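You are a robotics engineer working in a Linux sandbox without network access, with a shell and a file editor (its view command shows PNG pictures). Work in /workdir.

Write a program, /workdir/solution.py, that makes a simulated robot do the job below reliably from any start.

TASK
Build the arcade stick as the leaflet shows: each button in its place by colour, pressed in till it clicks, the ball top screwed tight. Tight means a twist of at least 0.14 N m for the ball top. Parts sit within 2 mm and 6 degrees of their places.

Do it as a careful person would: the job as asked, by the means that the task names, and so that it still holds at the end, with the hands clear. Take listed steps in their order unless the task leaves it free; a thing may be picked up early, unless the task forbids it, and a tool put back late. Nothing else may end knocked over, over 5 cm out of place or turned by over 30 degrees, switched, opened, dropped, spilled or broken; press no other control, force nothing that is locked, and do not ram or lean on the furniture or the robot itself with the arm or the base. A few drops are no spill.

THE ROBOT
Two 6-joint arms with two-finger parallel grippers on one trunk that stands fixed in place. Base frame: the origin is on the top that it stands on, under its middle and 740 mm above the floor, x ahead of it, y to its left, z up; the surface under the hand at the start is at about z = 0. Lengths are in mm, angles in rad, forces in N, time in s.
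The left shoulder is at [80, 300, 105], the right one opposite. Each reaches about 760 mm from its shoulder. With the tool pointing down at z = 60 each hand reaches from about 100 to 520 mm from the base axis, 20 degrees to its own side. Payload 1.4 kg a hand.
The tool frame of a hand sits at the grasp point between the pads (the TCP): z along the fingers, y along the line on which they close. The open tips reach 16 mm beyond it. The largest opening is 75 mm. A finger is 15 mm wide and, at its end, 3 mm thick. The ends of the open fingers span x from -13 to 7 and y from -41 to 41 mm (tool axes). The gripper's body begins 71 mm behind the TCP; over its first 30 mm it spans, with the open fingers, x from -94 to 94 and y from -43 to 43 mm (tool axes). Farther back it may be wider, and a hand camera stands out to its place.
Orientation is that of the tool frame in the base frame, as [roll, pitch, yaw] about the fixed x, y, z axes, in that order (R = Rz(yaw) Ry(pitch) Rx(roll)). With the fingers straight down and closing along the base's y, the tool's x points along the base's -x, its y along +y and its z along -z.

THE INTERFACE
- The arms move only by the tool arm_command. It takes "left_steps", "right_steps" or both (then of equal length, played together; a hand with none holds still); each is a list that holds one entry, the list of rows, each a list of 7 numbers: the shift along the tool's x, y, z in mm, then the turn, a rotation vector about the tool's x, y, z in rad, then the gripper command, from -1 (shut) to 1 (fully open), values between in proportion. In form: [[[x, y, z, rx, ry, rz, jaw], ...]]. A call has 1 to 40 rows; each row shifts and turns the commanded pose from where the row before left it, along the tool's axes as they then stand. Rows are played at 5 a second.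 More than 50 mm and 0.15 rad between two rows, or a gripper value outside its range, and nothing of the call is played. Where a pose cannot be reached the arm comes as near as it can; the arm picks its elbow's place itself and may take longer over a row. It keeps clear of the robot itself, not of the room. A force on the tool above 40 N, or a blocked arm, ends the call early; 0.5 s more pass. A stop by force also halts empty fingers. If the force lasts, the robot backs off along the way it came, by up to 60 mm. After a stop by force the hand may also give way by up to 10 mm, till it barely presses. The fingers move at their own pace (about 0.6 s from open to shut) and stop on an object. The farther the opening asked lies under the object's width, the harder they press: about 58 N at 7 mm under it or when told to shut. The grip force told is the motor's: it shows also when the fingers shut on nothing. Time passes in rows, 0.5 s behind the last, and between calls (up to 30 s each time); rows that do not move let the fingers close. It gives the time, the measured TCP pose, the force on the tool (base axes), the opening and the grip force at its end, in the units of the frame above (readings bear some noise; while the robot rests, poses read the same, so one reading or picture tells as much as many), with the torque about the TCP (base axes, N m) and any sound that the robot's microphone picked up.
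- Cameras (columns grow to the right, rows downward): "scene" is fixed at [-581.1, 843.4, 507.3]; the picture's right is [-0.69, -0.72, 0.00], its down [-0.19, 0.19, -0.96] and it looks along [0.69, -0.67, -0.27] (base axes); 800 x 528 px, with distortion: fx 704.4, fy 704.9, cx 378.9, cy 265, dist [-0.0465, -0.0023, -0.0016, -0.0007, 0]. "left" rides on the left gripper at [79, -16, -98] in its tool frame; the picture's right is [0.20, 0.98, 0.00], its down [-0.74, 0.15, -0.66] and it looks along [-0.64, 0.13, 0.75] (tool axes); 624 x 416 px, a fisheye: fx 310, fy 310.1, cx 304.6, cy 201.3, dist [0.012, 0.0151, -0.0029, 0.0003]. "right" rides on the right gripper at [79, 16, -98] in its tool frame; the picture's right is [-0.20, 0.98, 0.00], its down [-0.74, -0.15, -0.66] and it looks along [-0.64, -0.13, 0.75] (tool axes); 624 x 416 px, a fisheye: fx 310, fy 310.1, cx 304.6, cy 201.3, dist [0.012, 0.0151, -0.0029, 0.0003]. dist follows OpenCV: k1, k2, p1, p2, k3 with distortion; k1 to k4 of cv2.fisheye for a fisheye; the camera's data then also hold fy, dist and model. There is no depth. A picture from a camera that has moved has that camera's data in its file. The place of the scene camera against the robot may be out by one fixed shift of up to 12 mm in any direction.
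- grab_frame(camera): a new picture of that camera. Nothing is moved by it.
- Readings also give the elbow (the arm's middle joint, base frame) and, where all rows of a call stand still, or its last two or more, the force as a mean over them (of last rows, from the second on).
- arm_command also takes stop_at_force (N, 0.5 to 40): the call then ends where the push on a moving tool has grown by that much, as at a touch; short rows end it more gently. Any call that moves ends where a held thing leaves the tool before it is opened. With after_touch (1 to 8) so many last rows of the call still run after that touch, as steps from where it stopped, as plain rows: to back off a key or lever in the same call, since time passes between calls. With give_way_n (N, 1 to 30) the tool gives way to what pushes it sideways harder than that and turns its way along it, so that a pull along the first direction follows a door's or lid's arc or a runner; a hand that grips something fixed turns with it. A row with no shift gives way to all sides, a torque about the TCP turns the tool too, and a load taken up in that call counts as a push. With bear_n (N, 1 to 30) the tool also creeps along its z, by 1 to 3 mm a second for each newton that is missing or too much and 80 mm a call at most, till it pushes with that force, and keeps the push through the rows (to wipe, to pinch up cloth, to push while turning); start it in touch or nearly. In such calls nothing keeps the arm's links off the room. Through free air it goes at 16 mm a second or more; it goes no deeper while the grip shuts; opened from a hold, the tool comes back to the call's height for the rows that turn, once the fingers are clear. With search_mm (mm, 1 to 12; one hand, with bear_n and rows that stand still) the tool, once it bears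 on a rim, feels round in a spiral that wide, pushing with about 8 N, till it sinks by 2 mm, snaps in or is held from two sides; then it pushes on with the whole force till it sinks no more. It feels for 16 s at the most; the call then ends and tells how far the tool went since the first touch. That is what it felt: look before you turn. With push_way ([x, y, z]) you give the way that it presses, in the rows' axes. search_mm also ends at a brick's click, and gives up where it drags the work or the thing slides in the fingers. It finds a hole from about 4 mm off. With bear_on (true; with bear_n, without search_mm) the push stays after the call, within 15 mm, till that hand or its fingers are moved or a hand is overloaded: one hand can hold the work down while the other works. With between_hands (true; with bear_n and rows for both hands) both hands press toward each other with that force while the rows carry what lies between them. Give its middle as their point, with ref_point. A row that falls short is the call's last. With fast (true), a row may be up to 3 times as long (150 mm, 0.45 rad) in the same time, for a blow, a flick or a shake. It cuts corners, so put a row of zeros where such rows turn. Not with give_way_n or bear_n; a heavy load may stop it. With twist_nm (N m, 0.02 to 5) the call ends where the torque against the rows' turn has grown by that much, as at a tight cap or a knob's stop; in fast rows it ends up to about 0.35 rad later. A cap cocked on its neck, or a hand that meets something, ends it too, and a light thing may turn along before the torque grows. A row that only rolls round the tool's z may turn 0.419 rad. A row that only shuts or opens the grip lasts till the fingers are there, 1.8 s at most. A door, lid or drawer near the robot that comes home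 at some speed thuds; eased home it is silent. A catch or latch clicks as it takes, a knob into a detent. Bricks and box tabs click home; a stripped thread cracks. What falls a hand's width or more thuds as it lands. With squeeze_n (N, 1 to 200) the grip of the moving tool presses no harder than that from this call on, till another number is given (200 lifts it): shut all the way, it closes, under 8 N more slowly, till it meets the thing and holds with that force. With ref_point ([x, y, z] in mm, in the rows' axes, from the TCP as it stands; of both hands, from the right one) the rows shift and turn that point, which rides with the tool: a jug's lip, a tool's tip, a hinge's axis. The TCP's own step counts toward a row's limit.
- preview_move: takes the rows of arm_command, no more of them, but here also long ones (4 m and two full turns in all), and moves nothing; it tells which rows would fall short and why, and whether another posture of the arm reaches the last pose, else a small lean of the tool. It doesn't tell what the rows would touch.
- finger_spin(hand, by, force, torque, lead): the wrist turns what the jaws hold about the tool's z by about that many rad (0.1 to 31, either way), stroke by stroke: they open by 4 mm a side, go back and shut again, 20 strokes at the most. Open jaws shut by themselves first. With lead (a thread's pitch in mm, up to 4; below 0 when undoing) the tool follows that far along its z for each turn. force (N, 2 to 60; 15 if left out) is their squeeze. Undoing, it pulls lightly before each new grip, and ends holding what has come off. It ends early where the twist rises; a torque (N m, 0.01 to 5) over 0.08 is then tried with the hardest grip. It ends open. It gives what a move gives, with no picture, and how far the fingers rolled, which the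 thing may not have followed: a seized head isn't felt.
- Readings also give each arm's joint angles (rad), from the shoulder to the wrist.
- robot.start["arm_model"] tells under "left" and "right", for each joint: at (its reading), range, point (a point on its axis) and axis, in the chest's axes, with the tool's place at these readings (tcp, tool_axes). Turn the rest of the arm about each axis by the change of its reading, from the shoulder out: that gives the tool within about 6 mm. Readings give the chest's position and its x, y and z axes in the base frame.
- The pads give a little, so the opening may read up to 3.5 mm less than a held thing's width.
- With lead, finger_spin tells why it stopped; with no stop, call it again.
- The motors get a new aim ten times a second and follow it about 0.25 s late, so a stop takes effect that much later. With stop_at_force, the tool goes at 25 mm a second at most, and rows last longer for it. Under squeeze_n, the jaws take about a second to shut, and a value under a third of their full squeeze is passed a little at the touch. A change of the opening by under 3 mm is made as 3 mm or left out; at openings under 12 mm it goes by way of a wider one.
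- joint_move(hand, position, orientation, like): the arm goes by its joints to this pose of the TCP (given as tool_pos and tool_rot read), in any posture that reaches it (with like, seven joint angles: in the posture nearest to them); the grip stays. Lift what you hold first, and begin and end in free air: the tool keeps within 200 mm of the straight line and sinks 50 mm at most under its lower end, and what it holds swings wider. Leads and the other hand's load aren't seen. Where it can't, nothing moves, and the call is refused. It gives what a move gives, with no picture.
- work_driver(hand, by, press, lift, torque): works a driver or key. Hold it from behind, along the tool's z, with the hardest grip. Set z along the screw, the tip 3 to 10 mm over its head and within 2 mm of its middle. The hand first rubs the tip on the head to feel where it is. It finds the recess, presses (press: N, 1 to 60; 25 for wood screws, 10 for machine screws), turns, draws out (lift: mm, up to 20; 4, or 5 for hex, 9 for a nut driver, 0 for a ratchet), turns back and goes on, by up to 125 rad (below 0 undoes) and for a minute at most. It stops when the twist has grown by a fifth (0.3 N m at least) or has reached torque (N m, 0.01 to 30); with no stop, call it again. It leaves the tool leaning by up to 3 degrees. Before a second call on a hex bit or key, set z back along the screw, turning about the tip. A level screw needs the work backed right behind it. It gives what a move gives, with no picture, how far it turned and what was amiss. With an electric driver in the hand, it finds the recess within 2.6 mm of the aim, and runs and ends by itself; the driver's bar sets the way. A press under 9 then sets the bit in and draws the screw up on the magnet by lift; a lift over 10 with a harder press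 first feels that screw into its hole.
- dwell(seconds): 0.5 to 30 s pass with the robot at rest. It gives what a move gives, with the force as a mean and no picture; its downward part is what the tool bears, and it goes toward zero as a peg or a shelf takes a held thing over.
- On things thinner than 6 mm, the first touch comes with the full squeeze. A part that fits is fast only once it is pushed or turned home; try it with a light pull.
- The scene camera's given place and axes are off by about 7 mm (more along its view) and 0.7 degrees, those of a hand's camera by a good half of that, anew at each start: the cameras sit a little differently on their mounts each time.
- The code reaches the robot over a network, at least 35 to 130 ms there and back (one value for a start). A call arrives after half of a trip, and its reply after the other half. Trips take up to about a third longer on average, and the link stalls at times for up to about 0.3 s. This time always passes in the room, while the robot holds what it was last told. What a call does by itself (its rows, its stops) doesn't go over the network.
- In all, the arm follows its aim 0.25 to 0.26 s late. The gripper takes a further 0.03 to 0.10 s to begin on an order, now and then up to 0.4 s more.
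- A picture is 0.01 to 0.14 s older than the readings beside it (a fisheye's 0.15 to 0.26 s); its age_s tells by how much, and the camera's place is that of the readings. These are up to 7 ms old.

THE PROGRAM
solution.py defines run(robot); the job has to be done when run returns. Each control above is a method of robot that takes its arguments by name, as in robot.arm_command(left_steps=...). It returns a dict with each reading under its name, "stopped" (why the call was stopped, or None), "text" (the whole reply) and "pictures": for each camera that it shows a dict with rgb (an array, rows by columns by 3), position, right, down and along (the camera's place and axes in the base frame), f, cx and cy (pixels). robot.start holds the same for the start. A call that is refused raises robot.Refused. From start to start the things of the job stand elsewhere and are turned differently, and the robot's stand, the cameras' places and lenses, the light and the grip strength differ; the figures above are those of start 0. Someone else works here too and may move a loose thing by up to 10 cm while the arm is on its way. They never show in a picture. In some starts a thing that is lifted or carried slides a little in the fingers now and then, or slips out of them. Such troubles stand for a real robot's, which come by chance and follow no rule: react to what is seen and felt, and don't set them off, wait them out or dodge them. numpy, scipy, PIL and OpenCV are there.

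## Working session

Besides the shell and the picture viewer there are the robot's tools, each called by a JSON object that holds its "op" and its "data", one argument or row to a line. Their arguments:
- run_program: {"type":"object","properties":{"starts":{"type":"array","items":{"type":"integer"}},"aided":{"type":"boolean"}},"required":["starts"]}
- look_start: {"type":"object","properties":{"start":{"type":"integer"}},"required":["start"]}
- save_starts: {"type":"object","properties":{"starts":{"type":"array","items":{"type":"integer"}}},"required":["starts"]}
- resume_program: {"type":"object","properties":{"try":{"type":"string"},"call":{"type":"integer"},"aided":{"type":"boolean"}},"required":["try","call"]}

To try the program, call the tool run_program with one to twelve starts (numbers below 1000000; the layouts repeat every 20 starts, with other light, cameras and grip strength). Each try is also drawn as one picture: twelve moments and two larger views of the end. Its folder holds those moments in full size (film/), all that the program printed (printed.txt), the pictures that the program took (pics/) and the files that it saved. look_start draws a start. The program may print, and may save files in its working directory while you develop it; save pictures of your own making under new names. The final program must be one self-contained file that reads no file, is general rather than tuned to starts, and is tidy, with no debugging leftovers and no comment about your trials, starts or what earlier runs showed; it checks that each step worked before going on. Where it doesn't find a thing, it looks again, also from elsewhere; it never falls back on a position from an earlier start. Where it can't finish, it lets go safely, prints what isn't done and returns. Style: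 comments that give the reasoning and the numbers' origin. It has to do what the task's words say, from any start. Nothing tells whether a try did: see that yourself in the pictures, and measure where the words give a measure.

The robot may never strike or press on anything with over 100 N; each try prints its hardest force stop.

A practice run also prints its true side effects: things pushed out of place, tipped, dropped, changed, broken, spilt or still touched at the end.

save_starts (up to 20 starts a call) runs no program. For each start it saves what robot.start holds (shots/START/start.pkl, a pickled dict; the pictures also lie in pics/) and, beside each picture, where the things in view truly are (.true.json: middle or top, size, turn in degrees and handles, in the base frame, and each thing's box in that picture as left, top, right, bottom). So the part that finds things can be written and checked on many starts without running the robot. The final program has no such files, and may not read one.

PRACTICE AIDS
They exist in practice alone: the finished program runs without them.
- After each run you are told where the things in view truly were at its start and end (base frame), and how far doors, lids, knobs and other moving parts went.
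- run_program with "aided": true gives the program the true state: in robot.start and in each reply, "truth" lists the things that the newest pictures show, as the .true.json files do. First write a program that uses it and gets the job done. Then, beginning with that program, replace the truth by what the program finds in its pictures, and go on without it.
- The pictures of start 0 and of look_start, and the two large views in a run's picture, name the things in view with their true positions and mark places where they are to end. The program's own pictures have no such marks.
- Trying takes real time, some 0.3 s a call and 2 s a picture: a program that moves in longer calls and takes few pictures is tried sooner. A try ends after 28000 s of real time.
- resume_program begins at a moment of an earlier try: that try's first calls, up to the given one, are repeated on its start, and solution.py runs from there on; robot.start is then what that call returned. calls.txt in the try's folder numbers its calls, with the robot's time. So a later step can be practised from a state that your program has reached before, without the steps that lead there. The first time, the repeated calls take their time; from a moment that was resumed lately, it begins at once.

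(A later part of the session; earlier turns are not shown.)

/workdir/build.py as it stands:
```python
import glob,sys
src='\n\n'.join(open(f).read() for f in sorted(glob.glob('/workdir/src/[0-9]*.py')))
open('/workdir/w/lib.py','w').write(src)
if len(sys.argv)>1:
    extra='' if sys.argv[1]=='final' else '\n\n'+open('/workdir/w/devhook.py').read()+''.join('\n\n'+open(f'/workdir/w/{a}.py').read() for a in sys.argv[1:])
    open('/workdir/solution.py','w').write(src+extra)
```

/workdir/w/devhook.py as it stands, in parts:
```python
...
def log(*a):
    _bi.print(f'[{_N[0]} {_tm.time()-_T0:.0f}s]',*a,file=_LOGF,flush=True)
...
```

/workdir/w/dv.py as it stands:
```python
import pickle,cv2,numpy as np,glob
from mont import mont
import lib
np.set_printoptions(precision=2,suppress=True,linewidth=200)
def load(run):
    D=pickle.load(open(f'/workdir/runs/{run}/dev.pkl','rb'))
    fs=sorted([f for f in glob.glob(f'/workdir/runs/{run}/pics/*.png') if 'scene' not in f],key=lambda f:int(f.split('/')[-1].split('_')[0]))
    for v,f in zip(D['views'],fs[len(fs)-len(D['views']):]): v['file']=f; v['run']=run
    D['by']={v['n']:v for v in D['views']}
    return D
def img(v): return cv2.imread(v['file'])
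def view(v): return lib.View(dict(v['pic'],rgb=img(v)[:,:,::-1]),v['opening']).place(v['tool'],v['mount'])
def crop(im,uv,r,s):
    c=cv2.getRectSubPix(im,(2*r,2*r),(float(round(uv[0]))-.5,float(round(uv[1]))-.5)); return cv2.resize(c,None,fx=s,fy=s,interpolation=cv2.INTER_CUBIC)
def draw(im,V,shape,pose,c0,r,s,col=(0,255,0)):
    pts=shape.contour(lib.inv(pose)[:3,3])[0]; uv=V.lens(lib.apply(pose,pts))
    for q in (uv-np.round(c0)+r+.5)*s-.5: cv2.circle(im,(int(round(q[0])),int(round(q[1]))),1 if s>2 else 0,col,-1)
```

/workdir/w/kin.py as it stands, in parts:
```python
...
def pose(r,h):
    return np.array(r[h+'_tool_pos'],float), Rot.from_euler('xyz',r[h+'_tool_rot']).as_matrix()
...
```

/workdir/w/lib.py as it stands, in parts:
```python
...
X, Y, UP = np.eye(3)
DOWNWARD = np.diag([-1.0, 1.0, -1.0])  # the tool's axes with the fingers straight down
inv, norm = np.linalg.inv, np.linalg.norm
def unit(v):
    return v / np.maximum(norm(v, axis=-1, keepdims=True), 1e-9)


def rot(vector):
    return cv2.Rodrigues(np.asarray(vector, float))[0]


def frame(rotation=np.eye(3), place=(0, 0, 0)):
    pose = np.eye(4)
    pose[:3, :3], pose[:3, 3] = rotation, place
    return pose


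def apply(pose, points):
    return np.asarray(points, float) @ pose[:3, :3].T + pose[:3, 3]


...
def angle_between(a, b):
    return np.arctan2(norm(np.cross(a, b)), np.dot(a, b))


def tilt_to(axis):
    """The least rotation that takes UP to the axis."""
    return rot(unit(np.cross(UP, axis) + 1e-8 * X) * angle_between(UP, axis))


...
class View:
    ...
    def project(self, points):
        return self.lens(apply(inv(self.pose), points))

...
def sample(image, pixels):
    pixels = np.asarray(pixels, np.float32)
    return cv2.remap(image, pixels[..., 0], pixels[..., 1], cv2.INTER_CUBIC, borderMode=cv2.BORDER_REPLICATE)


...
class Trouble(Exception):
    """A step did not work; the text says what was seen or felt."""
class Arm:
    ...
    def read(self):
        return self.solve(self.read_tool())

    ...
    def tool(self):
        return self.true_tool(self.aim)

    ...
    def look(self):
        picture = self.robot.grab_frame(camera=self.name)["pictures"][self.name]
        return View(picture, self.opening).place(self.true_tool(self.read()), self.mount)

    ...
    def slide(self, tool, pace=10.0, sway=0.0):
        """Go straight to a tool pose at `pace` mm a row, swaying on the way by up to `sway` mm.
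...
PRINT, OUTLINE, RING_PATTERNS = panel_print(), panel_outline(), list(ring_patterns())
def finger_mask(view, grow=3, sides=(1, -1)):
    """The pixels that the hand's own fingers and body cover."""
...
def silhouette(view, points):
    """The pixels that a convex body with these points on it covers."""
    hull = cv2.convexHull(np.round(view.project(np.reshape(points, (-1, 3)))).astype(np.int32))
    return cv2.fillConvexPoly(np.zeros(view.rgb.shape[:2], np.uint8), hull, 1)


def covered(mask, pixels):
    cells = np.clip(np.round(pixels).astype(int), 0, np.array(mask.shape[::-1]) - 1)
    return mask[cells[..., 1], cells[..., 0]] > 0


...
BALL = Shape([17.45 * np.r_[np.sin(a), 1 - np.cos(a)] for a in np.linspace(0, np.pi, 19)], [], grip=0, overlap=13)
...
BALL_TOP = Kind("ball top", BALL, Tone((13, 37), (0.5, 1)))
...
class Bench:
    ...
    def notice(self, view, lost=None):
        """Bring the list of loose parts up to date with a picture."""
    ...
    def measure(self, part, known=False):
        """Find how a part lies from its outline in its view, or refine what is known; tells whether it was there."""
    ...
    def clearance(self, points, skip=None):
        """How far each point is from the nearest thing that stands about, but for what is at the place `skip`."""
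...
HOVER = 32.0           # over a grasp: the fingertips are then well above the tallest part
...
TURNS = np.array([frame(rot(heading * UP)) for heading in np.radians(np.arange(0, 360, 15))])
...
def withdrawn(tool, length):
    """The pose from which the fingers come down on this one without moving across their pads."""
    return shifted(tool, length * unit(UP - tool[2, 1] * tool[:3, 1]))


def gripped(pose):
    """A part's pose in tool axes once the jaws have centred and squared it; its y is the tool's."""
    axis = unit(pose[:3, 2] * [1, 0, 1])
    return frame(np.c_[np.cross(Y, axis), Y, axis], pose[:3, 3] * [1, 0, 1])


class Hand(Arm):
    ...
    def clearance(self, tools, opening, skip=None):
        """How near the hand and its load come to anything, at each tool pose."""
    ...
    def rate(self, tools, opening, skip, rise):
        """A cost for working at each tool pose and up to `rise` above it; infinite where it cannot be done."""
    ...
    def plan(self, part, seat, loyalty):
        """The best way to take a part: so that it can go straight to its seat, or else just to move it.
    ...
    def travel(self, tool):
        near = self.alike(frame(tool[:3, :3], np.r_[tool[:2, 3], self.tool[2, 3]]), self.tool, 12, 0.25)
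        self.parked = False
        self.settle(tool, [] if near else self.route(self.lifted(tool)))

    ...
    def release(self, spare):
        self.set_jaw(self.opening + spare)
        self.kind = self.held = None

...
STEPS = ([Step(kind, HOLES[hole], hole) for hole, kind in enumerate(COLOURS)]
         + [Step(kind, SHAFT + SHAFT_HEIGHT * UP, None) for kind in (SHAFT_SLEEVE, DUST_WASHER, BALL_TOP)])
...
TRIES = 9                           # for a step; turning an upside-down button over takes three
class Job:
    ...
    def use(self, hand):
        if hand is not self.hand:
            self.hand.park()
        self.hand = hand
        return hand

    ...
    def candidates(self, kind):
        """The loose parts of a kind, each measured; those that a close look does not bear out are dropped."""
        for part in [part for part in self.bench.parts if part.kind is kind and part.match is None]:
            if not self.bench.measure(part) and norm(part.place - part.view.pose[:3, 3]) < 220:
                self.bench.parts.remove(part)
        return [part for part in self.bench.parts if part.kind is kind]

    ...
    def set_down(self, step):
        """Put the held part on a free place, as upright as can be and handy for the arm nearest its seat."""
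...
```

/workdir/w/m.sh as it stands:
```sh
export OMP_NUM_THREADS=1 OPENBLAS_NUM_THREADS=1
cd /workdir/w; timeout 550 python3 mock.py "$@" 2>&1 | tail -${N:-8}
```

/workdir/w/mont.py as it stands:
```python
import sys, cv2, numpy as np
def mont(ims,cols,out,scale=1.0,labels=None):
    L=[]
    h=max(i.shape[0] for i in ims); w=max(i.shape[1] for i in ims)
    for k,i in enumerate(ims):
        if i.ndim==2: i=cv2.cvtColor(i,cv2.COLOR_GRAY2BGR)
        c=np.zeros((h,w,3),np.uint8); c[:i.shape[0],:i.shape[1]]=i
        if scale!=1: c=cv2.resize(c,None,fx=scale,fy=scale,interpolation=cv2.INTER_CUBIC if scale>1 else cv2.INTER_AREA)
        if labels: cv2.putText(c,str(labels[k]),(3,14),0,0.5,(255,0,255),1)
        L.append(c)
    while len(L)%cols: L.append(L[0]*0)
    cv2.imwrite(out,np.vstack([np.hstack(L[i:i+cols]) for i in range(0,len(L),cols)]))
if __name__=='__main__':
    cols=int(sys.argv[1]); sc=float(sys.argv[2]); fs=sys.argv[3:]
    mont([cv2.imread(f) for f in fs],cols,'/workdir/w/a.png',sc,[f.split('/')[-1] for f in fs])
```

{"op": "run_program", "data": {
  "starts": [1,2,4,5,6,9],
  "aided": true
}}

```text
start 1: the program ran to its end; ended at 154 s after 86 calls; force stops 0; side effects: none; picture: runs/020_start1/film.png
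truly, at the start (base frame, mm): shaft sleeve middle [386.0, 276.0, 17.0], turned -178.0 degrees; dust washer middle [245.0, 206.0, 12.0], turned -90.0 degrees; teal button middle [430.0, 176.0, 20.0], turned -90.0 degrees; yellow button middle [390.0, -298.0, 20.0], turned 45.0 degrees; red button middle [276.0, 310.0, 19.0], turned 74.0 degrees; purple button middle [305.0, -204.0, 20.0], turned -90.0 degrees; red button middle [483.0, -193.0, 20.0], turned -102.0 degrees; purple button middle [484.0, 312.0, 19.0], turned -74.0 degrees; yellow button middle [289.0, -273.0, 20.0], turned -135.0 degrees; teal button middle [363.0, 185.0, 20.0], turned 14.0 degrees; small white button middle [403.0, 240.0, 20.0], turned -20.0 degrees; small white button middle [530.0, -286.0, 16.0], turned 120.0 degrees; ball top middle [370.0, -204.0, 21.0], turned -90.0 degrees; microfibre cloth middle [335.0, 462.0, 15.0], its own corners [[419.0, 430.0, 9.0], [357.0, 485.0, 1.0], [215.0, 510.0, 1.0], [357.0, 359.0, 1.0]], 26% lying open; arcade stick case middle [350.0, -14.0, 48.0], turned -90.0 degrees; arcade kit mat middle [350.0, -14.0, 7.0], turned -90.0 degrees
truly, at the end (base frame, mm): shaft sleeve middle [386.0, 276.0, 17.0], turned -178.0 degrees; dust washer middle [245.0, 206.0, 12.0], turned -90.0 degrees; teal button middle [430.0, 176.0, 20.0], turned -90.0 degrees; yellow button middle [390.0, -298.0, 20.0], turned 45.0 degrees; red button middle [276.0, 310.0, 19.0], turned 74.0 degrees; purple button middle [305.0, -204.0, 20.0], turned -90.0 degrees; red button middle [483.0, -193.0, 20.0], turned -102.0 degrees; purple button middle [484.0, 312.0, 19.0], turned -74.0 degrees; yellow button middle [289.0, -273.0, 20.0], turned -135.0 degrees; teal button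 middle [363.0, 185.0, 20.0], turned 14.0 degrees; small white button middle [403.0, 240.0, 20.0], turned -19.0 degrees; small white button middle [530.0, -286.0, 16.0], turned 120.0 degrees; ball top middle [387.0, -114.0, 73.0], turned -107.0 degrees; arcade stick case middle [350.0, -14.0, 48.0], turned -90.0 degrees; arcade kit mat middle [350.0, -14.0, 7.0], turned -90.0 degrees; microfibre cloth middle [335.0, 462.0, 15.0], its own corners [[419.0, 430.0, 9.0], [357.0, 485.0, 1.0], [215.0, 510.0, 1.0], [357.0, 359.0, 1.0]], 26% lying open
ball top: dropped on purpose
py", line 1858, in run
    try: _run(robot)
         ~~~~^^^^^^^
  File "solution.py", line 1751, in run
    job.do(step)
    ~~~~~~^^^^^^
  File "solution.py", line 1800, in g
    try: r=f(self,*a,**k)
           ~^^^^^^^^^^^^^
  File "solution.py", line 1716, in do
    self.recover(step)
    ~~~~~~~~~~~~^^^^^^
  File "solution.py", line 1891, in _rec2
    raise KeyError('done')
KeyError: 'done'

start 2: the program ran to its end; ended at 162 s after 88 calls; force stops 0; side effects: none; picture: runs/020_start2/film.png
truly, at the start (base frame, mm): shaft sleeve middle [390.0, 286.0, 17.0], turned -42.0 degrees; dust washer middle [245.0, 206.0, 12.0], turned -90.0 degrees; teal button middle [476.0, 186.0, 20.0], turned 40.0 degrees; yellow button middle [357.0, -311.0, 20.0], turned -76.0 degrees; red button middle [304.0, 314.0, 18.0], turned 28.0 degrees; purple button middle [313.0, -204.0, 20.0], turned -94.0 degrees; red button middle [428.0, -222.0, 20.0], turned -112.0 degrees; purple button middle [486.0, 274.0, 20.0], turned -99.0 degrees; yellow button middle [228.0, -301.0, 20.0], turned -146.0 degrees; teal button middle [345.0, 187.0, 20.0], turned 47.0 degrees; small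 white button middle [370.0, 241.0, 20.0], turned -90.0 degrees; small white button middle [447.0, -292.0, 20.0], turned 114.0 degrees; ball top middle [370.0, -204.0, 21.0], turned -90.0 degrees; microfibre cloth middle [335.0, 462.0, 15.0], its own corners [[419.0, 430.0, 9.0], [357.0, 485.0, 1.0], [215.0, 510.0, 1.0], [357.0, 359.0, 1.0]], 26% lying open; arcade stick case middle [350.0, -14.0, 48.0], turned -90.0 degrees; arcade kit mat middle [350.0, -14.0, 7.0], turned -90.0 degrees
truly, at the end (base frame, mm): shaft sleeve middle [390.0, 286.0, 17.0], turned -42.0 degrees; dust washer middle [245.0, 206.0, 12.0], turned -90.0 degrees; teal button middle [476.0, 186.0, 20.0], turned 40.0 degrees; red button middle [304.0, 314.0, 18.0], turned 28.0 degrees; purple button middle [313.0, -204.0, 20.0], turned -94.0 degrees; red button middle [428.0, -222.0, 20.0], turned -112.0 degrees; purple button middle [486.0, 274.0, 20.0], turned -99.0 degrees; teal button middle [345.0, 187.0, 20.0], turned 47.0 degrees; small white button middle [370.0, 241.0, 20.0], turned -90.0 degrees; small white button middle [447.0, -292.0, 20.0], turned 114.0 degrees; ball top middle [368.0, 22.0, 73.0], turned -65.0 degrees; arcade stick case middle [350.0, -14.0, 48.0], turned -90.0 degrees; arcade kit mat middle [350.0, -14.0, 7.0], turned -90.0 degrees; microfibre cloth middle [335.0, 462.0, 15.0], its own corners [[419.0, 430.0, 9.0], [357.0, 485.0, 1.0], [215.0, 510.0, 1.0], [357.0, 359.0, 1.0]], 26% lying open; arcade stick leaflet middle [635.0, -64.0, 133.0], turned -90.0 degrees
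ball top: dropped on purpose
py", line 1858, in run
    try: _run(robot)
         ~~~~^^^^^^^
  File "solution.py", line 1751, in run
    job.do(step)
    ~~~~~~^^^^^^
  File "solution.py", line 1800, in g
    try: r=f(self,*a,**k)
           ~^^^^^^^^^^^^^
  File "solution.py", line 1716, in do
    self.recover(step)
    ~~~~~~~~~~~~^^^^^^
  File "solution.py", line 1891, in _rec2
    raise KeyError('done')
KeyError: 'done'

start 4: the program ran to its end; ended at 159 s after 89 calls; force stops 0; side effects: none; picture: runs/020_start4/film.png
truly, at the start (base frame, mm): shaft sleeve middle [416.0, 415.0, 13.0], turned -123.0 degrees; dust washer middle [195.0, 306.0, 12.0], turned -90.0 degrees; teal button middle [437.0, 256.0, 20.0], turned 62.0 degrees; yellow button middle [321.0, -302.0, 16.0], turned 136.0 degrees; red button middle [248.0, 321.0, 20.0], turned -4.0 degrees; purple button middle [255.0, -104.0, 20.0], turned -90.0 degrees; red button middle [385.0, -104.0, 20.0], turned -90.0 degrees; purple button middle [432.0, 330.0, 20.0], turned 153.0 degrees; yellow button middle [185.0, -145.0, 20.0], turned 50.0 degrees; teal button middle [315.0, 276.0, 20.0], turned -90.0 degrees; small white button middle [332.0, 324.0, 20.0], turned 178.0 degrees; small white button middle [414.0, -291.0, 16.0], turned -141.0 degrees; ball top middle [320.0, -104.0, 21.0], turned -90.0 degrees; arcade stick case middle [300.0, 86.0, 48.0], turned -90.0 degrees; arcade stick leaflet middle [581.0, 117.0, 133.0], turned -91.0 degrees; arcade kit mat middle [300.0, 86.0, 7.0], turned -90.0 degrees
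truly, at the end (base frame, mm): shaft sleeve middle [416.0, 415.0, 13.0], turned -123.0 degrees; yellow button middle [321.0, -302.0, 16.0], turned 136.0 degrees; purple button middle [255.0, -104.0, 20.0], turned -90.0 degrees; red button middle [385.0, -104.0, 20.0], turned -90.0 degrees; purple button middle [432.0, 330.0, 20.0], turned 153.0 degrees; yellow button middle [185.0, -145.0, 20.0], turned 50.0 degrees; small white button middle [414.0, -291.0, 16.0], turned -141.0 degrees; ball top middle [344.0, 36.0, 73.0], turned -61.0 degrees; arcade stick case middle [300.0, 86.0, 48.0], turned -90.0 degrees; arcade kit mat middle [300.0, 86.0, 7.0], turned -90.0 degrees; arcade stick leaflet middle [581.0, 117.0, 133.0], turned -91.0 degrees
ball top: dropped on purpose
py", line 1858, in run
    try: _run(robot)
         ~~~~^^^^^^^
  File "solution.py", line 1751, in run
    job.do(step)
    ~~~~~~^^^^^^
  File "solution.py", line 1800, in g
    try: r=f(self,*a,**k)
           ~^^^^^^^^^^^^^
  File "solution.py", line 1716, in do
    self.recover(step)
    ~~~~~~~~~~~~^^^^^^
  File "solution.py", line 1891, in _rec2
    raise KeyError('done')
KeyError: 'done'

start 5: the program ran to its end; ended at 170 s after 90 calls; force stops 0; side effects: none; picture: runs/020_start5/film.png
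truly, at the start (base frame, mm): shaft sleeve middle [232.0, 248.0, 17.0], turned 60.0 degrees; dust washer middle [245.0, 306.0, 12.0], turned -90.0 degrees; teal button middle [430.0, 276.0, 20.0], turned -90.0 degrees; yellow button middle [401.0, -232.0, 20.0], turned 174.0 degrees; red button middle [335.0, 354.0, 20.0], turned -63.0 degrees; purple button middle [305.0, -104.0, 20.0], turned -90.0 degrees; red button middle [435.0, -104.0, 20.0], turned -90.0 degrees; purple button middle [483.0, 367.0, 20.0], turned 64.0 degrees; yellow button middle [277.0, -201.0, 20.0], turned 87.0 degrees; teal button middle [350.0, 287.0, 20.0], turned -30.0 degrees; small white button middle [405.0, 387.0, 20.0], turned -95.0 degrees; small white button middle [523.0, -219.0, 16.0], turned 6.0 degrees; ball top middle [370.0, -104.0, 21.0], turned -90.0 degrees; arcade stick case middle [350.0, 86.0, 48.0], turned -90.0 degrees; arcade stick leaflet middle [624.0, 179.0, 133.0], turned -89.0 degrees; arcade kit mat middle [350.0, 86.0, 7.0], turned -90.0 degrees
truly, at the end (base frame, mm): shaft sleeve middle [232.0, 248.0, 17.0], turned 59.0 degrees; dust washer middle [245.0, 306.0, 12.0], turned -90.0 degrees; teal button middle [430.0, 276.0, 20.0], turned -90.0 degrees; yellow button middle [401.0, -232.0, 20.0], turned 174.0 degrees; red button middle [335.0, 354.0, 20.0], turned -63.0 degrees; purple button middle [305.0, -104.0, 20.0], turned -90.0 degrees; red button middle [435.0, -104.0, 20.0], turned -90.0 degrees; purple button middle [483.0, 367.0, 20.0], turned 64.0 degrees; yellow button middle [277.0, -201.0, 20.0], turned 87.0 degrees; teal button middle [350.0, 287.0, 20.0], turned -30.0 degrees; small white button middle [405.0, 387.0, 20.0],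 turned -95.0 degrees; small white button middle [523.0, -219.0, 16.0], turned 6.0 degrees; ball top middle [369.0, -104.0, 21.0], turned -90.0 degrees; arcade stick case middle [350.0, 86.0, 48.0], turned -90.0 degrees; arcade kit mat middle [350.0, 86.0, 7.0], turned -90.0 degrees; microfibre cloth middle [335.0, 562.0, 15.0], its own corners [[419.0, 530.0, 9.0], [357.0, 585.0, 1.0], [215.0, 610.0, 1.0], [357.0, 459.0, 1.0]], 26% lying open
ball top: dropped on purpose
py", line 1858, in run
    try: _run(robot)
         ~~~~^^^^^^^
  File "solution.py", line 1751, in run
    job.do(step)
    ~~~~~~^^^^^^
  File "solution.py", line 1800, in g
    try: r=f(self,*a,**k)
           ~^^^^^^^^^^^^^
  File "solution.py", line 1716, in do
    self.recover(step)
    ~~~~~~~~~~~~^^^^^^
  File "solution.py", line 1891, in _rec2
    raise KeyError('done')
KeyError: 'done'

start 6: the program ran to its end; ended at 174 s after 90 calls; force stops 0; side effects: none; picture: runs/020_start6/film.png
truly, at the start (base frame, mm): shaft sleeve middle [201.0, 356.0, 13.0], turned 73.0 degrees; dust washer middle [245.0, 306.0, 12.0], turned -90.0 degrees; teal button middle [496.0, 186.0, 19.0], turned -150.0 degrees; yellow button middle [392.0, -219.0, 20.0], turned 171.0 degrees; red button middle [305.0, 341.0, 20.0], turned -90.0 degrees; purple button middle [305.0, -104.0, 20.0], turned -90.0 degrees; red button middle [435.0, -104.0, 20.0], turned -90.0 degrees; purple button middle [435.0, 341.0, 20.0], turned -90.0 degrees; yellow button middle [283.0, -216.0, 20.0], turned 78.0 degrees; teal button middle [365.0, 276.0, 20.0], turned -90.0 degrees; small white button middle [370.0, 341.0, 20.0], turned -90.0 degrees; small white button middle [557.0, -193.0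, 16.0], turned 12.0 degrees; ball top middle [370.0, -104.0, 21.0], turned -90.0 degrees; arcade stick case middle [350.0, 86.0, 48.0], turned -90.0 degrees; arcade kit mat middle [350.0, 86.0, 7.0], turned -90.0 degrees; microfibre cloth middle [335.0, 562.0, 15.0], its own corners [[419.0, 530.0, 9.0], [357.0, 585.0, 1.0], [215.0, 610.0, 1.0], [357.0, 459.0, 1.0]], 26% lying open
truly, at the end (base frame, mm): shaft sleeve middle [201.0, 356.0, 13.0], turned 73.0 degrees; dust washer middle [245.0, 306.0, 12.0], turned -90.0 degrees; teal button middle [496.0, 186.0, 19.0], turned -150.0 degrees; yellow button middle [392.0, -219.0, 20.0], turned 171.0 degrees; red button middle [305.0, 341.0, 20.0], turned -90.0 degrees; purple button middle [305.0, -104.0, 20.0], turned -90.0 degrees; red button middle [435.0, -104.0, 20.0], turned -90.0 degrees; purple button middle [435.0, 341.0, 20.0], turned -90.0 degrees; yellow button middle [283.0, -216.0, 20.0], turned 78.0 degrees; teal button middle [365.0, 276.0, 20.0], turned -90.0 degrees; small white button middle [370.0, 341.0, 20.0], turned -90.0 degrees; small white button middle [557.0, -193.0, 16.0], turned 12.0 degrees; ball top middle [371.0, -105.0, 21.0], turned -90.0 degrees; arcade stick case middle [350.0, 86.0, 48.0], turned -90.0 degrees; arcade kit mat middle [350.0, 86.0, 7.0], turned -90.0 degrees; arcade stick leaflet middle [625.0, 86.0, 133.0], turned -90.0 degrees
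ball top: dropped on purpose
py", line 1858, in run
    try: _run(robot)
         ~~~~^^^^^^^
  File "solution.py", line 1751, in run
    job.do(step)
    ~~~~~~^^^^^^
  File "solution.py", line 1800, in g
    try: r=f(self,*a,**k)
           ~^^^^^^^^^^^^^
  File "solution.py", line 1716, in do
    self.recover(step)
    ~~~~~~~~~~~~^^^^^^
  File "solution.py", line 1891, in _rec2
    raise KeyError('done')
KeyError: 'done'

start 9: the program ran to its end; ended at 157 s after 86 calls; force stops 0; side effects: none; picture: runs/020_start9/film.png
truly, at the start (base frame, mm): shaft sleeve middle [390.0, 291.0, 17.0], turned 90.0 degrees; dust washer middle [245.0, 206.0, 12.0], turned -90.0 degrees; teal button middle [430.0, 176.0, 20.0], turned -90.0 degrees; yellow button middle [405.0, -343.0, 18.0], turned 119.0 degrees; red button middle [313.0, 261.0, 20.0], turned 172.0 degrees; purple button middle [305.0, -204.0, 20.0], turned -90.0 degrees; red button middle [435.0, -204.0, 20.0], turned -90.0 degrees; purple button middle [500.0, 231.0, 18.0], turned -137.0 degrees; yellow button middle [314.0, -379.0, 16.0], turned 162.0 degrees; teal button middle [365.0, 176.0, 20.0], turned -90.0 degrees; small white button middle [370.0, 241.0, 20.0], turned -90.0 degrees; small white button middle [432.0, -286.0, 20.0], turned 127.0 degrees; ball top middle [370.0, -204.0, 21.0], turned -90.0 degrees; microfibre cloth middle [335.0, 462.0, 15.0], its own corners [[419.0, 430.0, 9.0], [357.0, 485.0, 1.0], [215.0, 510.0, 1.0], [357.0, 359.0, 1.0]], 26% lying open; arcade stick case middle [350.0, -14.0, 48.0], turned -90.0 degrees; arcade kit mat middle [350.0, -14.0, 7.0], turned -90.0 degrees
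truly, at the end (base frame, mm): shaft sleeve middle [390.0, 291.0, 17.0], turned 90.0 degrees; dust washer middle [245.0, 206.0, 12.0], turned -90.0 degrees; teal button middle [430.0, 176.0, 20.0], turned -90.0 degrees; yellow button middle [405.0, -343.0, 18.0], turned 119.0 degrees; red button middle [313.0, 261.0, 20.0], turned 172.0 degrees; purple button middle [305.0, -204.0, 20.0], turned -90.0 degrees; red button middle [435.0, -204.0, 20.0], turned -90.0 degrees; purple button middle [500.0, 231.0, 18.0], turned -137.0 degrees; yellow button middle [314.0, -379.0, 16.0], turned 162.0 degrees; teal button middle [365.0, 176.0, 20.0], turned -90.0 degrees; small white button middle [370.0, 241.0, 20.0], turned -90.0 degrees; small white button middle [432.0, -286.0, 20.0], turned 127.0 degrees; ball top middle [392.0, -106.0, 73.0], turned -102.0 degrees; arcade stick case middle [350.0, -14.0, 48.0], turned -90.0 degrees; arcade kit mat middle [350.0, -14.0, 7.0], turned -90.0 degrees; arcade stick leaflet middle [622.0, -66.0, 133.0], turned -89.0 degrees
ball top: dropped on purpose
py", line 1858, in run
    try: _run(robot)
         ~~~~^^^^^^^
  File "solution.py", line 1751, in run
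    job.do(step)
    ~~~~~~^^^^^^
  File "solution.py", line 1800, in g
    try: r=f(self,*a,**k)
           ~^^^^^^^^^^^^^
  File "solution.py", line 1716, in do
    self.recover(step)
    ~~~~~~~~~~~~^^^^^^
  File "solution.py", line 1891, in _rec2
    raise KeyError('done')
KeyError: 'done'
```

```bash
cd /workdir/w && grep -h DROPPED ../runs/020_*/dev.txt; cat > t5.py <<'E'
from dv import *; from lib import *
ims=[]
for s in (1,2,4,5,6,9):
    D=load(f'020_start{s}')
    for r in [r for r in D['rec'] if r['what']=='measure' and 'ball' in r['kind']][-3:]:
        v=D['by'][r['n']]; V=view(v); im=crop(img(v),V.project(r['pose'][:3,3]),48,2); cv2.putText(im,f"{s}:{r['n']} t{r['tilt']}",(2,12),0,.45,(255,255,255)); ims.append(im)
cv2.imwrite('o.png',np.vstack([np.hstack(ims[i:i+6]) for i in range(0,18,6)]))
E
python3 t5.py
```

```text
[67 118s] DROPPED at [381.0, -55.0, 151.0]
[67 124s] DROPPED at [349.0, 72.0, 145.0]
[70 132s] DROPPED at [322.0, 97.0, 162.0]
[70 131s] DROPPED at [372.0, -106.0, 115.0]
[70 137s] DROPPED at [370.0, -104.0, 145.0]
[67 124s] DROPPED at [378.0, -47.0, 152.0]
```

View /workdir/w/o.png

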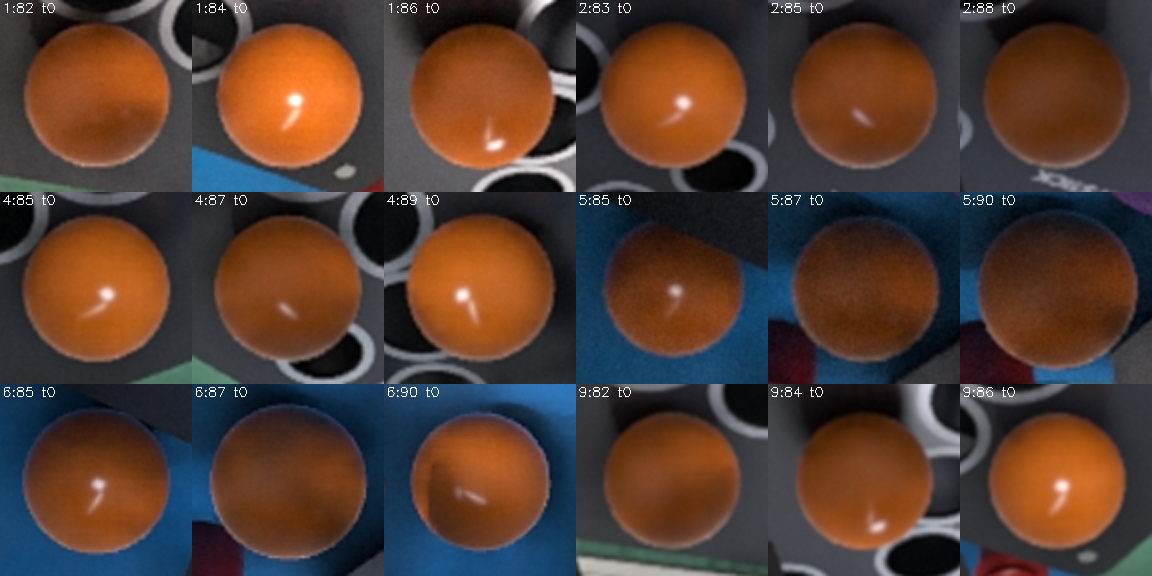

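```bash
cd /workdir/w && cat > t6.py <<'E'
from dv import *; from lib import *
import os
ims=[]
for run in sorted(r for r in os.listdir('../runs') if r[0]=='0'):
    try: D=load(run)
    except Exception: continue
    k=0
    for v in D['views']:
        for t in v['truth'] or []:
            if 'ball' in t['name'] and t.get('tilt',0)>12 and 'file' in v:
                V=view(v); c=np.array(t['centre']); d=norm(c-V.pose[:3,3])
                if k<8: print(run,v['n'],c,t['tilt'],round(d)); im=cv2.resize(crop(img(v),V.project(c),int(7000/d),2),(150,150)); cv2.putText(im,f"{v['n']} t{t['tilt']}",(2,12),0,.45,(255,255,255)); ims.append(im)
                k+=1
if ims: cv2.imwrite('o.png',np.hstack(ims[:8]))
E
python3 t6.py
```

```text
008_start1 152 [420. 112.  72.] 113 330
008_start1 155 [420. 112.  72.] 113 230
008_start1 156 [420. 112.  72.] 113 330
014_start10 528 [340.  75. 107.] 13 132
014_start10 531 [340.  75. 107.] 13 272
014_start10 533 [340.  75. 107.] 13 270
014_start10 535 [340.  75. 107.] 13 302
014_start10 537 [340.  75. 107.] 13 355
014_start10 539 [340.  75. 107.] 13 419
014_start10 541 [340.  75. 107.] 13 496
014_start10 543 [340.  75. 107.] 13 137
```

```bash
cd /workdir/w && python3 - <<'E'
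import cv2
im=cv2.imread('o.png')[:,:450]; cv2.imwrite('o.png',cv2.resize(im,None,fx=1.6,fy=1.6))
E
```

```text
(no output)
```

View /workdir/w/o.png

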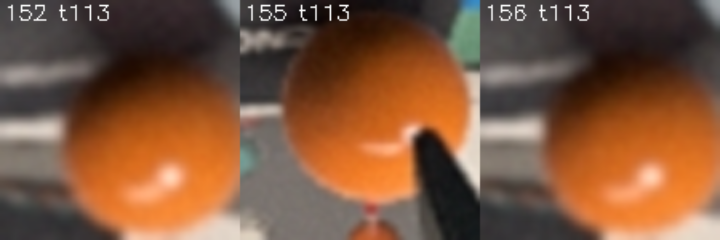

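```bash
cd /workdir/w && cat > bexp.py <<'E'
STEPS[:]=STEPS[12:]
def _ins(s,step):
    h=s.hand; h.held=gripped(frame(rot((np.pi-1.25)*Y),h.held[:3,3]))
    s.set_down(step)
    for p in s.candidates(BALL_TOP)[:1]:
        for k in range(7):
            pl=min([h.plan(p,step.seat,0) for h in s.hands],key=lambda q:q.cost)
            if pl.tool is None: break
            h=s.use(pl.hand); h.jaw=50; h.travel(withdrawn(pl.tool,HOVER)); p.view=h.look(); s.bench.measure(p)
            for o in s.hands: o.failed+=[frame(rot(a*UP)@pl.tool[:3,:3],pl.tool[:3,3]) for a in (-.4,0,0,.4)]
    raise Trouble('end')
Job.insert=_ins; TRIES=1
E
cd ..; python3 build.py trace bexp; sh w/m.sh 3 | tail -3; tail -20 runs/m3/dev.txt | grep travel | cut -c1-120
```

```text
ball top: end
Stopped: too many tries. Not done: ball top.
MOCK 3 undone [('sleeve', None), ('washer', None), ('teal', None), ('yellow', None), ('red', None), ('purple', None), ('red', None), ('purple', None), ('yellow', None), ('teal', None), ('white', None), ('white', None), ('ball', None)] sim 187s pics 39 cpu 26s
[66 23s]  travel R [120.0, 6.0, 52.0] pitch 0.15 roll 0.00 j6 0.2 slack 0.69
[71 24s]  travel R [119.0, 7.0, 51.0] pitch 0.20 roll 0.00 j6 -0.0 slack 0.75
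[74 24s]  travel L [119.0, 13.0, 51.0] pitch 0.20 roll 0.00 j6 0.1 slack 0.66
[77 24s]  travel R [122.0, 7.0, 52.0] pitch 0.30 roll 0.00 j6 1.0 slack 0.72
[80 25s]  travel L [122.0, 12.0, 51.0] pitch 0.40 roll 0.00 j6 -1.0 slack 0.68
[83 25s]  travel R [119.0, 6.0, 50.0] pitch 0.70 roll 0.00 j6 -0.0 slack 0.61
[86 26s]  travel L [119.0, 13.0, 50.0] pitch 0.70 roll 0.00 j6 0.1 slack 0.56
[89 26s]  travel R [117.0, 11.0, 51.0] pitch 0.20 roll 0.00 j6 -1.9 slack 0.21
```

{"op": "run_program", "data": {
  "starts": [1,5],
  "aided": true
}}

```text
start 1: the program ran to its end; ended at 220 s after 93 calls; force stops 0; side effects: none; picture: runs/021_start1/film.png
truly, at the start (base frame, mm): shaft sleeve middle [386.0, 276.0, 17.0], turned -178.0 degrees; dust washer middle [245.0, 206.0, 12.0], turned -90.0 degrees; teal button middle [430.0, 176.0, 20.0], turned -90.0 degrees; yellow button middle [390.0, -298.0, 20.0], turned 45.0 degrees; red button middle [276.0, 310.0, 19.0], turned 74.0 degrees; purple button middle [305.0, -204.0, 20.0], turned -90.0 degrees; red button middle [483.0, -193.0, 20.0], turned -102.0 degrees; purple button middle [484.0, 312.0, 19.0], turned -74.0 degrees; yellow button middle [289.0, -273.0, 20.0], turned -135.0 degrees; teal button middle [363.0, 185.0, 20.0], turned 14.0 degrees; small white button middle [403.0, 240.0, 20.0], turned -20.0 degrees; small white button middle [530.0, -286.0, 16.0], turned 120.0 degrees; ball top middle [370.0, -204.0, 21.0], turned -90.0 degrees; microfibre cloth middle [335.0, 462.0, 15.0], its own corners [[419.0, 430.0, 9.0], [357.0, 485.0, 1.0], [215.0, 510.0, 1.0], [357.0, 359.0, 1.0]], 26% lying open; arcade stick case middle [350.0, -14.0, 48.0], turned -90.0 degrees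; arcade kit mat middle [350.0, -14.0, 7.0], turned -90.0 degrees
truly, at the end (base frame, mm): shaft sleeve middle [386.0, 276.0, 17.0], turned -178.0 degrees; dust washer middle [245.0, 206.0, 12.0], turned -90.0 degrees; teal button middle [430.0, 176.0, 20.0], turned -90.0 degrees; yellow button middle [390.0, -298.0, 20.0], turned 45.0 degrees; red button middle [276.0, 310.0, 19.0], turned 74.0 degrees; purple button middle [305.0, -204.0, 20.0], turned -90.0 degrees; red button middle [483.0, -193.0, 20.0], turned -102.0 degrees; purple button middle [484.0, 312.0, 19.0], turned -74.0 degrees; yellow button middle [289.0, -273.0, 20.0], turned -135.0 degrees; teal button middle [363.0, 185.0, 20.0], turned 14.0 degrees; small white button middle [403.0, 240.0, 20.0], turned -19.0 degrees; small white button middle [530.0, -286.0, 16.0], turned 120.0 degrees; ball top middle [152.0, 9.0, 17.0], turned -105.0 degrees; microfibre cloth middle [335.0, 462.0, 15.0], its own corners [[419.0, 430.0, 9.0], [357.0, 485.0, 1.0], [215.0, 510.0, 1.0], [357.0, 359.0, 1.0]], 26% lying open; arcade stick case middle [350.0, -14.0, 48.0], turned -90.0 degrees
ball top: end
Stopped: too many tries. Not done: ball top.

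start 5: the program ran to its end; ended at 206 s after 91 calls; force stops 0; side effects: none; picture: runs/021_start5/film.png
truly, at the start (base frame, mm): shaft sleeve middle [232.0, 248.0, 17.0], turned 60.0 degrees; dust washer middle [245.0, 306.0, 12.0], turned -90.0 degrees; teal button middle [430.0, 276.0, 20.0], turned -90.0 degrees; yellow button middle [401.0, -232.0, 20.0], turned 174.0 degrees; red button middle [335.0, 354.0, 20.0], turned -63.0 degrees; purple button middle [305.0, -104.0, 20.0], turned -90.0 degrees; red button middle [435.0, -104.0, 20.0], turned -90.0 degrees; purple button middle [483.0, 367.0, 20.0], turned 64.0 degrees; yellow button middle [277.0, -201.0, 20.0], turned 87.0 degrees; teal button middle [350.0, 287.0, 20.0], turned -30.0 degrees; small white button middle [405.0, 387.0, 20.0], turned -95.0 degrees; small white button middle [523.0, -219.0, 16.0], turned 6.0 degrees; ball top middle [370.0, -104.0, 21.0], turned -90.0 degrees; arcade stick case middle [350.0, 86.0, 48.0], turned -90.0 degrees; arcade stick leaflet middle [624.0, 179.0, 133.0], turned -89.0 degrees; arcade kit mat middle [350.0, 86.0, 7.0], turned -90.0 degrees
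truly, at the end (base frame, mm): shaft sleeve middle [232.0, 248.0, 17.0], turned 60.0 degrees; dust washer middle [245.0, 306.0, 12.0], turned -90.0 degrees; teal button middle [430.0, 276.0, 20.0], turned -90.0 degrees; yellow button middle [401.0, -232.0, 20.0], turned 174.0 degrees; red button middle [335.0, 354.0, 20.0], turned -63.0 degrees; purple button middle [305.0, -104.0, 20.0], turned -90.0 degrees; red button middle [435.0, -104.0, 20.0], turned -90.0 degrees; purple button middle [483.0, 367.0, 20.0], turned 64.0 degrees; yellow button middle [277.0, -201.0, 20.0], turned 87.0 degrees; teal button middle [350.0, 287.0, 20.0], turned -30.0 degrees; small white button middle [405.0, 387.0, 20.0], turned -95.0 degrees; small white button middle [523.0, -219.0, 16.0], turned 6.0 degrees; ball top middle [148.0, 13.0, 17.0], turned -90.0 degrees; microfibre cloth middle [335.0, 562.0, 15.0], its own corners [[419.0, 530.0, 9.0], [357.0, 585.0, 1.0], [215.0, 610.0, 1.0], [357.0, 459.0, 1.0]], 26% lying open; arcade stick case middle [350.0, 86.0, 48.0], turned -90.0 degrees; arcade stick leaflet middle [624.0, 179.0, 133.0], turned -89.0 degrees
ball top: end
Stopped: too many tries. Not done: ball top.
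```

```bash
cd /workdir/w && grep -h -A1 " set_down" ../runs/021_*/dev.txt | grep travel; cat > t5.py <<'E'
from dv import *; from lib import *
ims=[]
for s in (1,5):
    D=load(f'021_start{s}')
    for r in [r for r in D['rec'] if r['what']=='measure' and 'ball' in r['kind']][-7:]:
        print(r['tilt'],end=' ')
        v=D['by'][r['n']]; V=view(v); im=crop(img(v),V.project(r['pose'][:3,3]),48,1.5); cv2.putText(im,f"{s}:{r['n']} t{r['tilt']}",(2,12),0,.45,(255,255,255)); ims.append(im)
cv2.imwrite('o.png',np.vstack([np.hstack(ims[i:i+7]) for i in range(0,14,7)]))
E
python3 t5.py
```

```text
[66 112s]  travel R [149.0, 7.0, 54.0] pitch 0.15 roll 0.00 j6 -0.0 slack 0.60
[69 118s]  travel L [150.0, 10.0, 55.0] pitch 0.15 roll 0.00 j6 -0.1 slack 0.59
0 0 0 0 0 0 0 0 0 0 0 0 0 0 
```

```bash
cd /workdir/w && python3 - <<'E'
s=open('bexp.py').read()
s=s.replace('''h=s.hand; h.held=gripped(frame(rot((np.pi-1.25)*Y),h.held[:3,3]))
    s.set_down(step)
''','''h=s.hand; S=s.bench.spots; S=S[(S[:,0]>140)&(s.bench.clearance(S)>50)]
    p0=np.arcsin(-h.held[0,2]); p1=p0-(1.5 if h.name=='right' else 0.8)
    T=np.vstack([frame(place=q+18*UP)@TURNS@frame(rot(-p1*Y)@DOWNWARD)@frame(place=-h.held[:3,3]) for q in S])
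    c=h.rate(T,50,None,HOVER)+np.abs(norm((T[:,:3,3]-h.base)[:,:2],axis=1)-320)/100; T=T[c.argmin()]; log('cost',c.min(),p0,p1)
    h.travel(withdrawn(T,HOVER)); h.slide(T,6); h.release(15); h.slide(withdrawn(T,HOVER)); s.bench.notice(h.look())
''')
open('bexp.py','w').write(s)
E
cd ..; python3 build.py trace bexp; sh w/m.sh 1 | tail -2 | cut -c1-100; grep -A3 cost runs/m1/dev.txt | cut -c1-120
```

```text
Stopped: too many tries. Not done: ball top.
MOCK 1 undone [('sleeve', None), ('washer', None), ('teal', None), ('yellow', None), ('red', None), 
[66 12s] cost inf 0.30247219811140647 -1.1975278018885935
[66 12s]  travel R [152.0, -440.0, 53.0] pitch -1.20 roll 0.00 j6 0.2 slack -0.07
[69 12s] TROUBLE in slide a line leaves the right arm's reach
[69 12s] TROUBLE in do too many tries
```

```bash
cd /workdir/w && sed -i 's/q+18\*UP/q+(70 if h.name=="right" else 20)*UP/; s/(1.5 if h.name/(1.65 if h.name/' bexp.py; cd ..; python3 build.py trace bexp; sh w/m.sh 1 | tail -2 | cut -c1-100; grep -A3 cost runs/m1/dev.txt | cut -c1-120
```

```text
Stopped: too many tries. Not done: ball top.
MOCK 1 undone [('sleeve', None), ('washer', None), ('teal', None), ('yellow', None), ('red', None), 
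[66 12s] cost 7.370224246430034 0.30247219811140647 -1.3475278018885934
[66 12s]  travel R [449.0, -262.0, 109.0] pitch -1.35 roll 0.00 j6 -1.2 slack 0.26
[72 12s]  meas ball  v72 d203 True 1.93 [450.0, -261.0, 21.0] tilt 0/95 err [-0.8, -0.2, 0.1]
[72 12s]  travel R [447.0, -261.0, 56.0] pitch 0.30 roll 0.00 j6 -0.1 slack 0.72
```

{"op": "run_program", "data": {
  "starts": [1,2],
  "aided": true
}}

```text
start 1: the program ran to its end; ended at 184 s after 88 calls; force stops 0; side effects: none; picture: runs/022_start1/film.png
truly, at the start (base frame, mm): shaft sleeve middle [386.0, 276.0, 17.0], turned -178.0 degrees; dust washer middle [245.0, 206.0, 12.0], turned -90.0 degrees; teal button middle [430.0, 176.0, 20.0], turned -90.0 degrees; yellow button middle [390.0, -298.0, 20.0], turned 45.0 degrees; red button middle [276.0, 310.0, 19.0], turned 74.0 degrees; purple button middle [305.0, -204.0, 20.0], turned -90.0 degrees; red button middle [483.0, -193.0, 20.0], turned -102.0 degrees; purple button middle [484.0, 312.0, 19.0], turned -74.0 degrees; yellow button middle [289.0, -273.0, 20.0], turned -135.0 degrees; teal button middle [363.0, 185.0, 20.0], turned 14.0 degrees; small white button middle [403.0, 240.0, 20.0], turned -20.0 degrees; small white button middle [530.0, -286.0, 16.0], turned 120.0 degrees; ball top middle [370.0, -204.0, 21.0], turned -90.0 degrees; microfibre cloth middle [335.0, 462.0, 15.0], its own corners [[419.0, 430.0, 9.0], [357.0, 485.0, 1.0], [215.0, 510.0, 1.0], [357.0, 359.0, 1.0]], 26% lying open; arcade stick case middle [350.0, -14.0, 48.0], turned -90.0 degrees; arcade kit mat middle [350.0, -14.0, 7.0], turned -90.0 degrees
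truly, at the end (base frame, mm): shaft sleeve middle [386.0, 276.0, 17.0], turned -178.0 degrees; dust washer middle [245.0, 206.0, 12.0], turned -90.0 degrees; teal button middle [430.0, 176.0, 20.0], turned -90.0 degrees; yellow button middle [384.0, -291.0, 20.0], turned 38.0 degrees; red button middle [276.0, 310.0, 19.0], turned 74.0 degrees; purple button middle [305.0, -204.0, 20.0], turned -90.0 degrees; red button middle [483.0, -193.0, 20.0], turned -102.0 degrees; purple button middle [484.0, 312.0, 19.0], turned -74.0 degrees; yellow button middle [289.0, -273.0, 20.0], turned -135.0 degrees; teal button middle [363.0, 185.0, 20.0], turned 14.0 degrees; small white button middle [403.0, 240.0, 20.0], turned -19.0 degrees; small white button middle [530.0, -286.0, 16.0], turned 120.0 degrees; ball top middle [452.0, -264.0, 21.0], turned -119.0 degrees; microfibre cloth middle [335.0, 462.0, 15.0], its own corners [[419.0, 430.0, 9.0], [357.0, 485.0, 1.0], [215.0, 510.0, 1.0], [357.0, 359.0, 1.0]], 26% lying open; arcade stick case middle [350.0, -14.0, 48.0], turned -90.0 degrees
ball top: end
Stopped: too many tries. Not done: ball top.

start 2: the program ran to its end; ended at 185 s after 89 calls; force stops 0; side effects: none; picture: runs/022_start2/film.png
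truly, at the start (base frame, mm): shaft sleeve middle [390.0, 286.0, 17.0], turned -42.0 degrees; dust washer middle [245.0, 206.0, 12.0], turned -90.0 degrees; teal button middle [476.0, 186.0, 20.0], turned 40.0 degrees; yellow button middle [357.0, -311.0, 20.0], turned -76.0 degrees; red button middle [304.0, 314.0, 18.0], turned 28.0 degrees; purple button middle [313.0, -204.0, 20.0], turned -94.0 degrees; red button middle [428.0, -222.0, 20.0], turned -112.0 degrees; purple button middle [486.0, 274.0, 20.0], turned -99.0 degrees; yellow button middle [228.0, -301.0, 20.0], turned -146.0 degrees; teal button middle [345.0, 187.0, 20.0], turned 47.0 degrees; small white button middle [370.0, 241.0, 20.0], turned -90.0 degrees; small white button middle [447.0, -292.0, 20.0], turned 114.0 degrees; ball top middle [370.0, -204.0, 21.0], turned -90.0 degrees; microfibre cloth middle [335.0, 462.0, 15.0], its own corners [[419.0, 430.0, 9.0], [357.0, 485.0, 1.0], [215.0, 510.0, 1.0], [357.0, 359.0, 1.0]], 26% lying open; arcade stick case middle [350.0, -14.0, 48.0], turned -90.0 degrees; arcade kit mat middle [350.0, -14.0, 7.0], turned -90.0 degrees
truly, at the end (base frame, mm): shaft sleeve middle [390.0, 286.0, 17.0], turned -42.0 degrees; dust washer middle [245.0, 206.0, 12.0], turned -90.0 degrees; teal button middle [476.0, 186.0, 20.0], turned 40.0 degrees; yellow button middle [357.0, -311.0, 20.0], turned -76.0 degrees; red button middle [304.0, 314.0, 18.0], turned 28.0 degrees; purple button middle [313.0, -204.0, 20.0], turned -94.0 degrees; red button middle [428.0, -222.0, 20.0], turned -112.0 degrees; purple button middle [486.0, 274.0, 20.0], turned -99.0 degrees; yellow button middle [228.0, -301.0, 20.0], turned -146.0 degrees; teal button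 middle [345.0, 187.0, 20.0], turned 47.0 degrees; small white button middle [370.0, 241.0, 20.0], turned -90.0 degrees; small white button middle [447.0, -292.0, 20.0], turned 114.0 degrees; ball top middle [342.0, -450.0, 16.0], turned -161.0 degrees; microfibre cloth middle [335.0, 462.0, 15.0], its own corners [[419.0, 430.0, 9.0], [357.0, 485.0, 1.0], [215.0, 510.0, 1.0], [357.0, 359.0, 1.0]], 26% lying open; arcade stick case middle [350.0, -14.0, 48.0], turned -90.0 degrees
ball top: end
Stopped: too many tries. Not done: ball top.
```

```bash
cd /workdir/w && sed -i 's/for s in (1,5)/for s in (1,2)/; s/021_/022_/' t5.py && python3 t5.py
```

```text
102 102 102 102 102 102 102 122 122 122 122 122 122 122 
```

View /workdir/w/o.png

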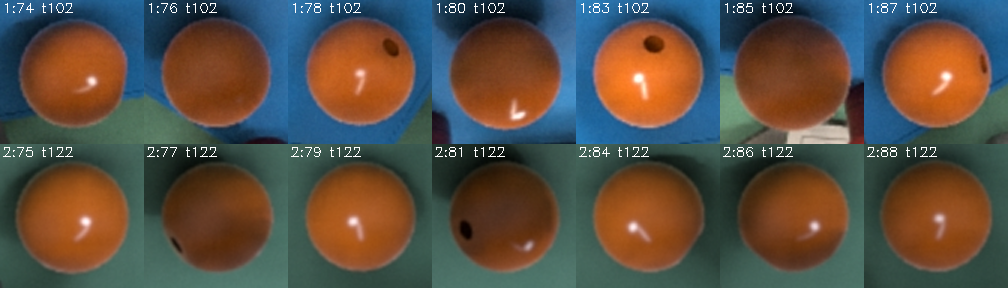

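```bash
cd /workdir/w && cat > t7.py <<'E'
from dv import *; from lib import *
import os
def bore(view,middle,hidden):
    span = np.linspace(-1.3, 1.3, 66)
    grid = np.stack(np.meshgrid(span, span), -1)
    off = norm(grid, axis=-1, keepdims=True)
    ways = np.concatenate([unit(grid) * np.sin(off), np.cos(off)], -1) @ tilt_to(view.pose[:3, 3] - middle).T
    pixels = view.project(middle + BALL.radius * ways)
    red = cv2.GaussianBlur(sample(view.rgb[..., 0], pixels), (0, 0), 2)
    shade = red / cv2.morphologyEx(red, cv2.MORPH_CLOSE, cv2.getStructuringElement(cv2.MORPH_ELLIPSE, (17, 17)))
    shade[(off[..., 0] > 1.0) | covered(hidden, pixels)] = 1
    return shade.min(), -ways.reshape(-1,3)[shade.argmin()]
neg=[]
for run in sorted(r for r in os.listdir('../runs') if r[:3] in('014','015','018','019','020','021','022')):
    try: D=load(run)
    except Exception: continue
    for r in D.get('rec',[]):
        if r['what']=='measure' and 'ball' in r['kind'] and r['sure']:
            V=view(D['by'][r['n']]); h=finger_mask(V)
            if r['floor']<56: h|=silhouette(V,apply(r['case'],OUTLINE[0]))
            s,a=bore(V,r['raw'][:3,3],h)
            if (r['tilt'] or 0)>20: print(run,r['n'],round(s,2),a,round(np.degrees(angle_between(a,UP))),r['tilt'])
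            else: neg.append((round(float(s),2),run,r['n']))
print(len(neg),sorted(neg)[:8])
E
python3 t7.py
```

```text
022_start1 72 1.0 [-0.06 -0.01 -1.  ] 177 102
022_start1 74 0.92 [-0.11 -0.29 -0.95] 162 102
022_start1 76 0.93 [ 0.31  0.25 -0.92] 157 102
022_start1 78 0.69 [-0.18 -0.95 -0.24] 104 102
022_start1 80 0.96 [-0.53  0.79  0.3 ] 73 102
022_start1 83 0.57 [-0.23 -0.94 -0.27] 105 102
022_start1 85 0.91 [ 0.7  -0.26 -0.67] 132 102
022_start1 87 0.87 [-0.14 -0.92 -0.37] 112 102
022_start2 73 0.97 [ 0.87  0.33 -0.37] 112 122
022_start2 75 0.98 [ 0.37  0.46 -0.81] 144 122
022_start2 77 0.71 [-0.16  0.76 -0.63] 129 122
022_start2 79 0.99 [-0.24 -0.57 -0.79] 142 122
022_start2 81 0.35 [-0.3   0.78 -0.56] 124 122
022_start2 84 0.99 [ 0.23 -0.32 -0.92] 157 122
022_start2 86 0.91 [ 0.01  0.06 -1.  ] 177 122
022_start2 88 0.99 [ 0.42  0.14 -0.89] 153 122
185 [(0.55, '020_start2', 63), (0.58, '019_start122', 114), (0.6, '022_start2', 65), (0.72, '019_start113', 135), (0.75, '020_start5', 90), (0.76, '019_start124', 33), (0.76, '020_start6', 90), (0.77, '018_start116', 375)]
```

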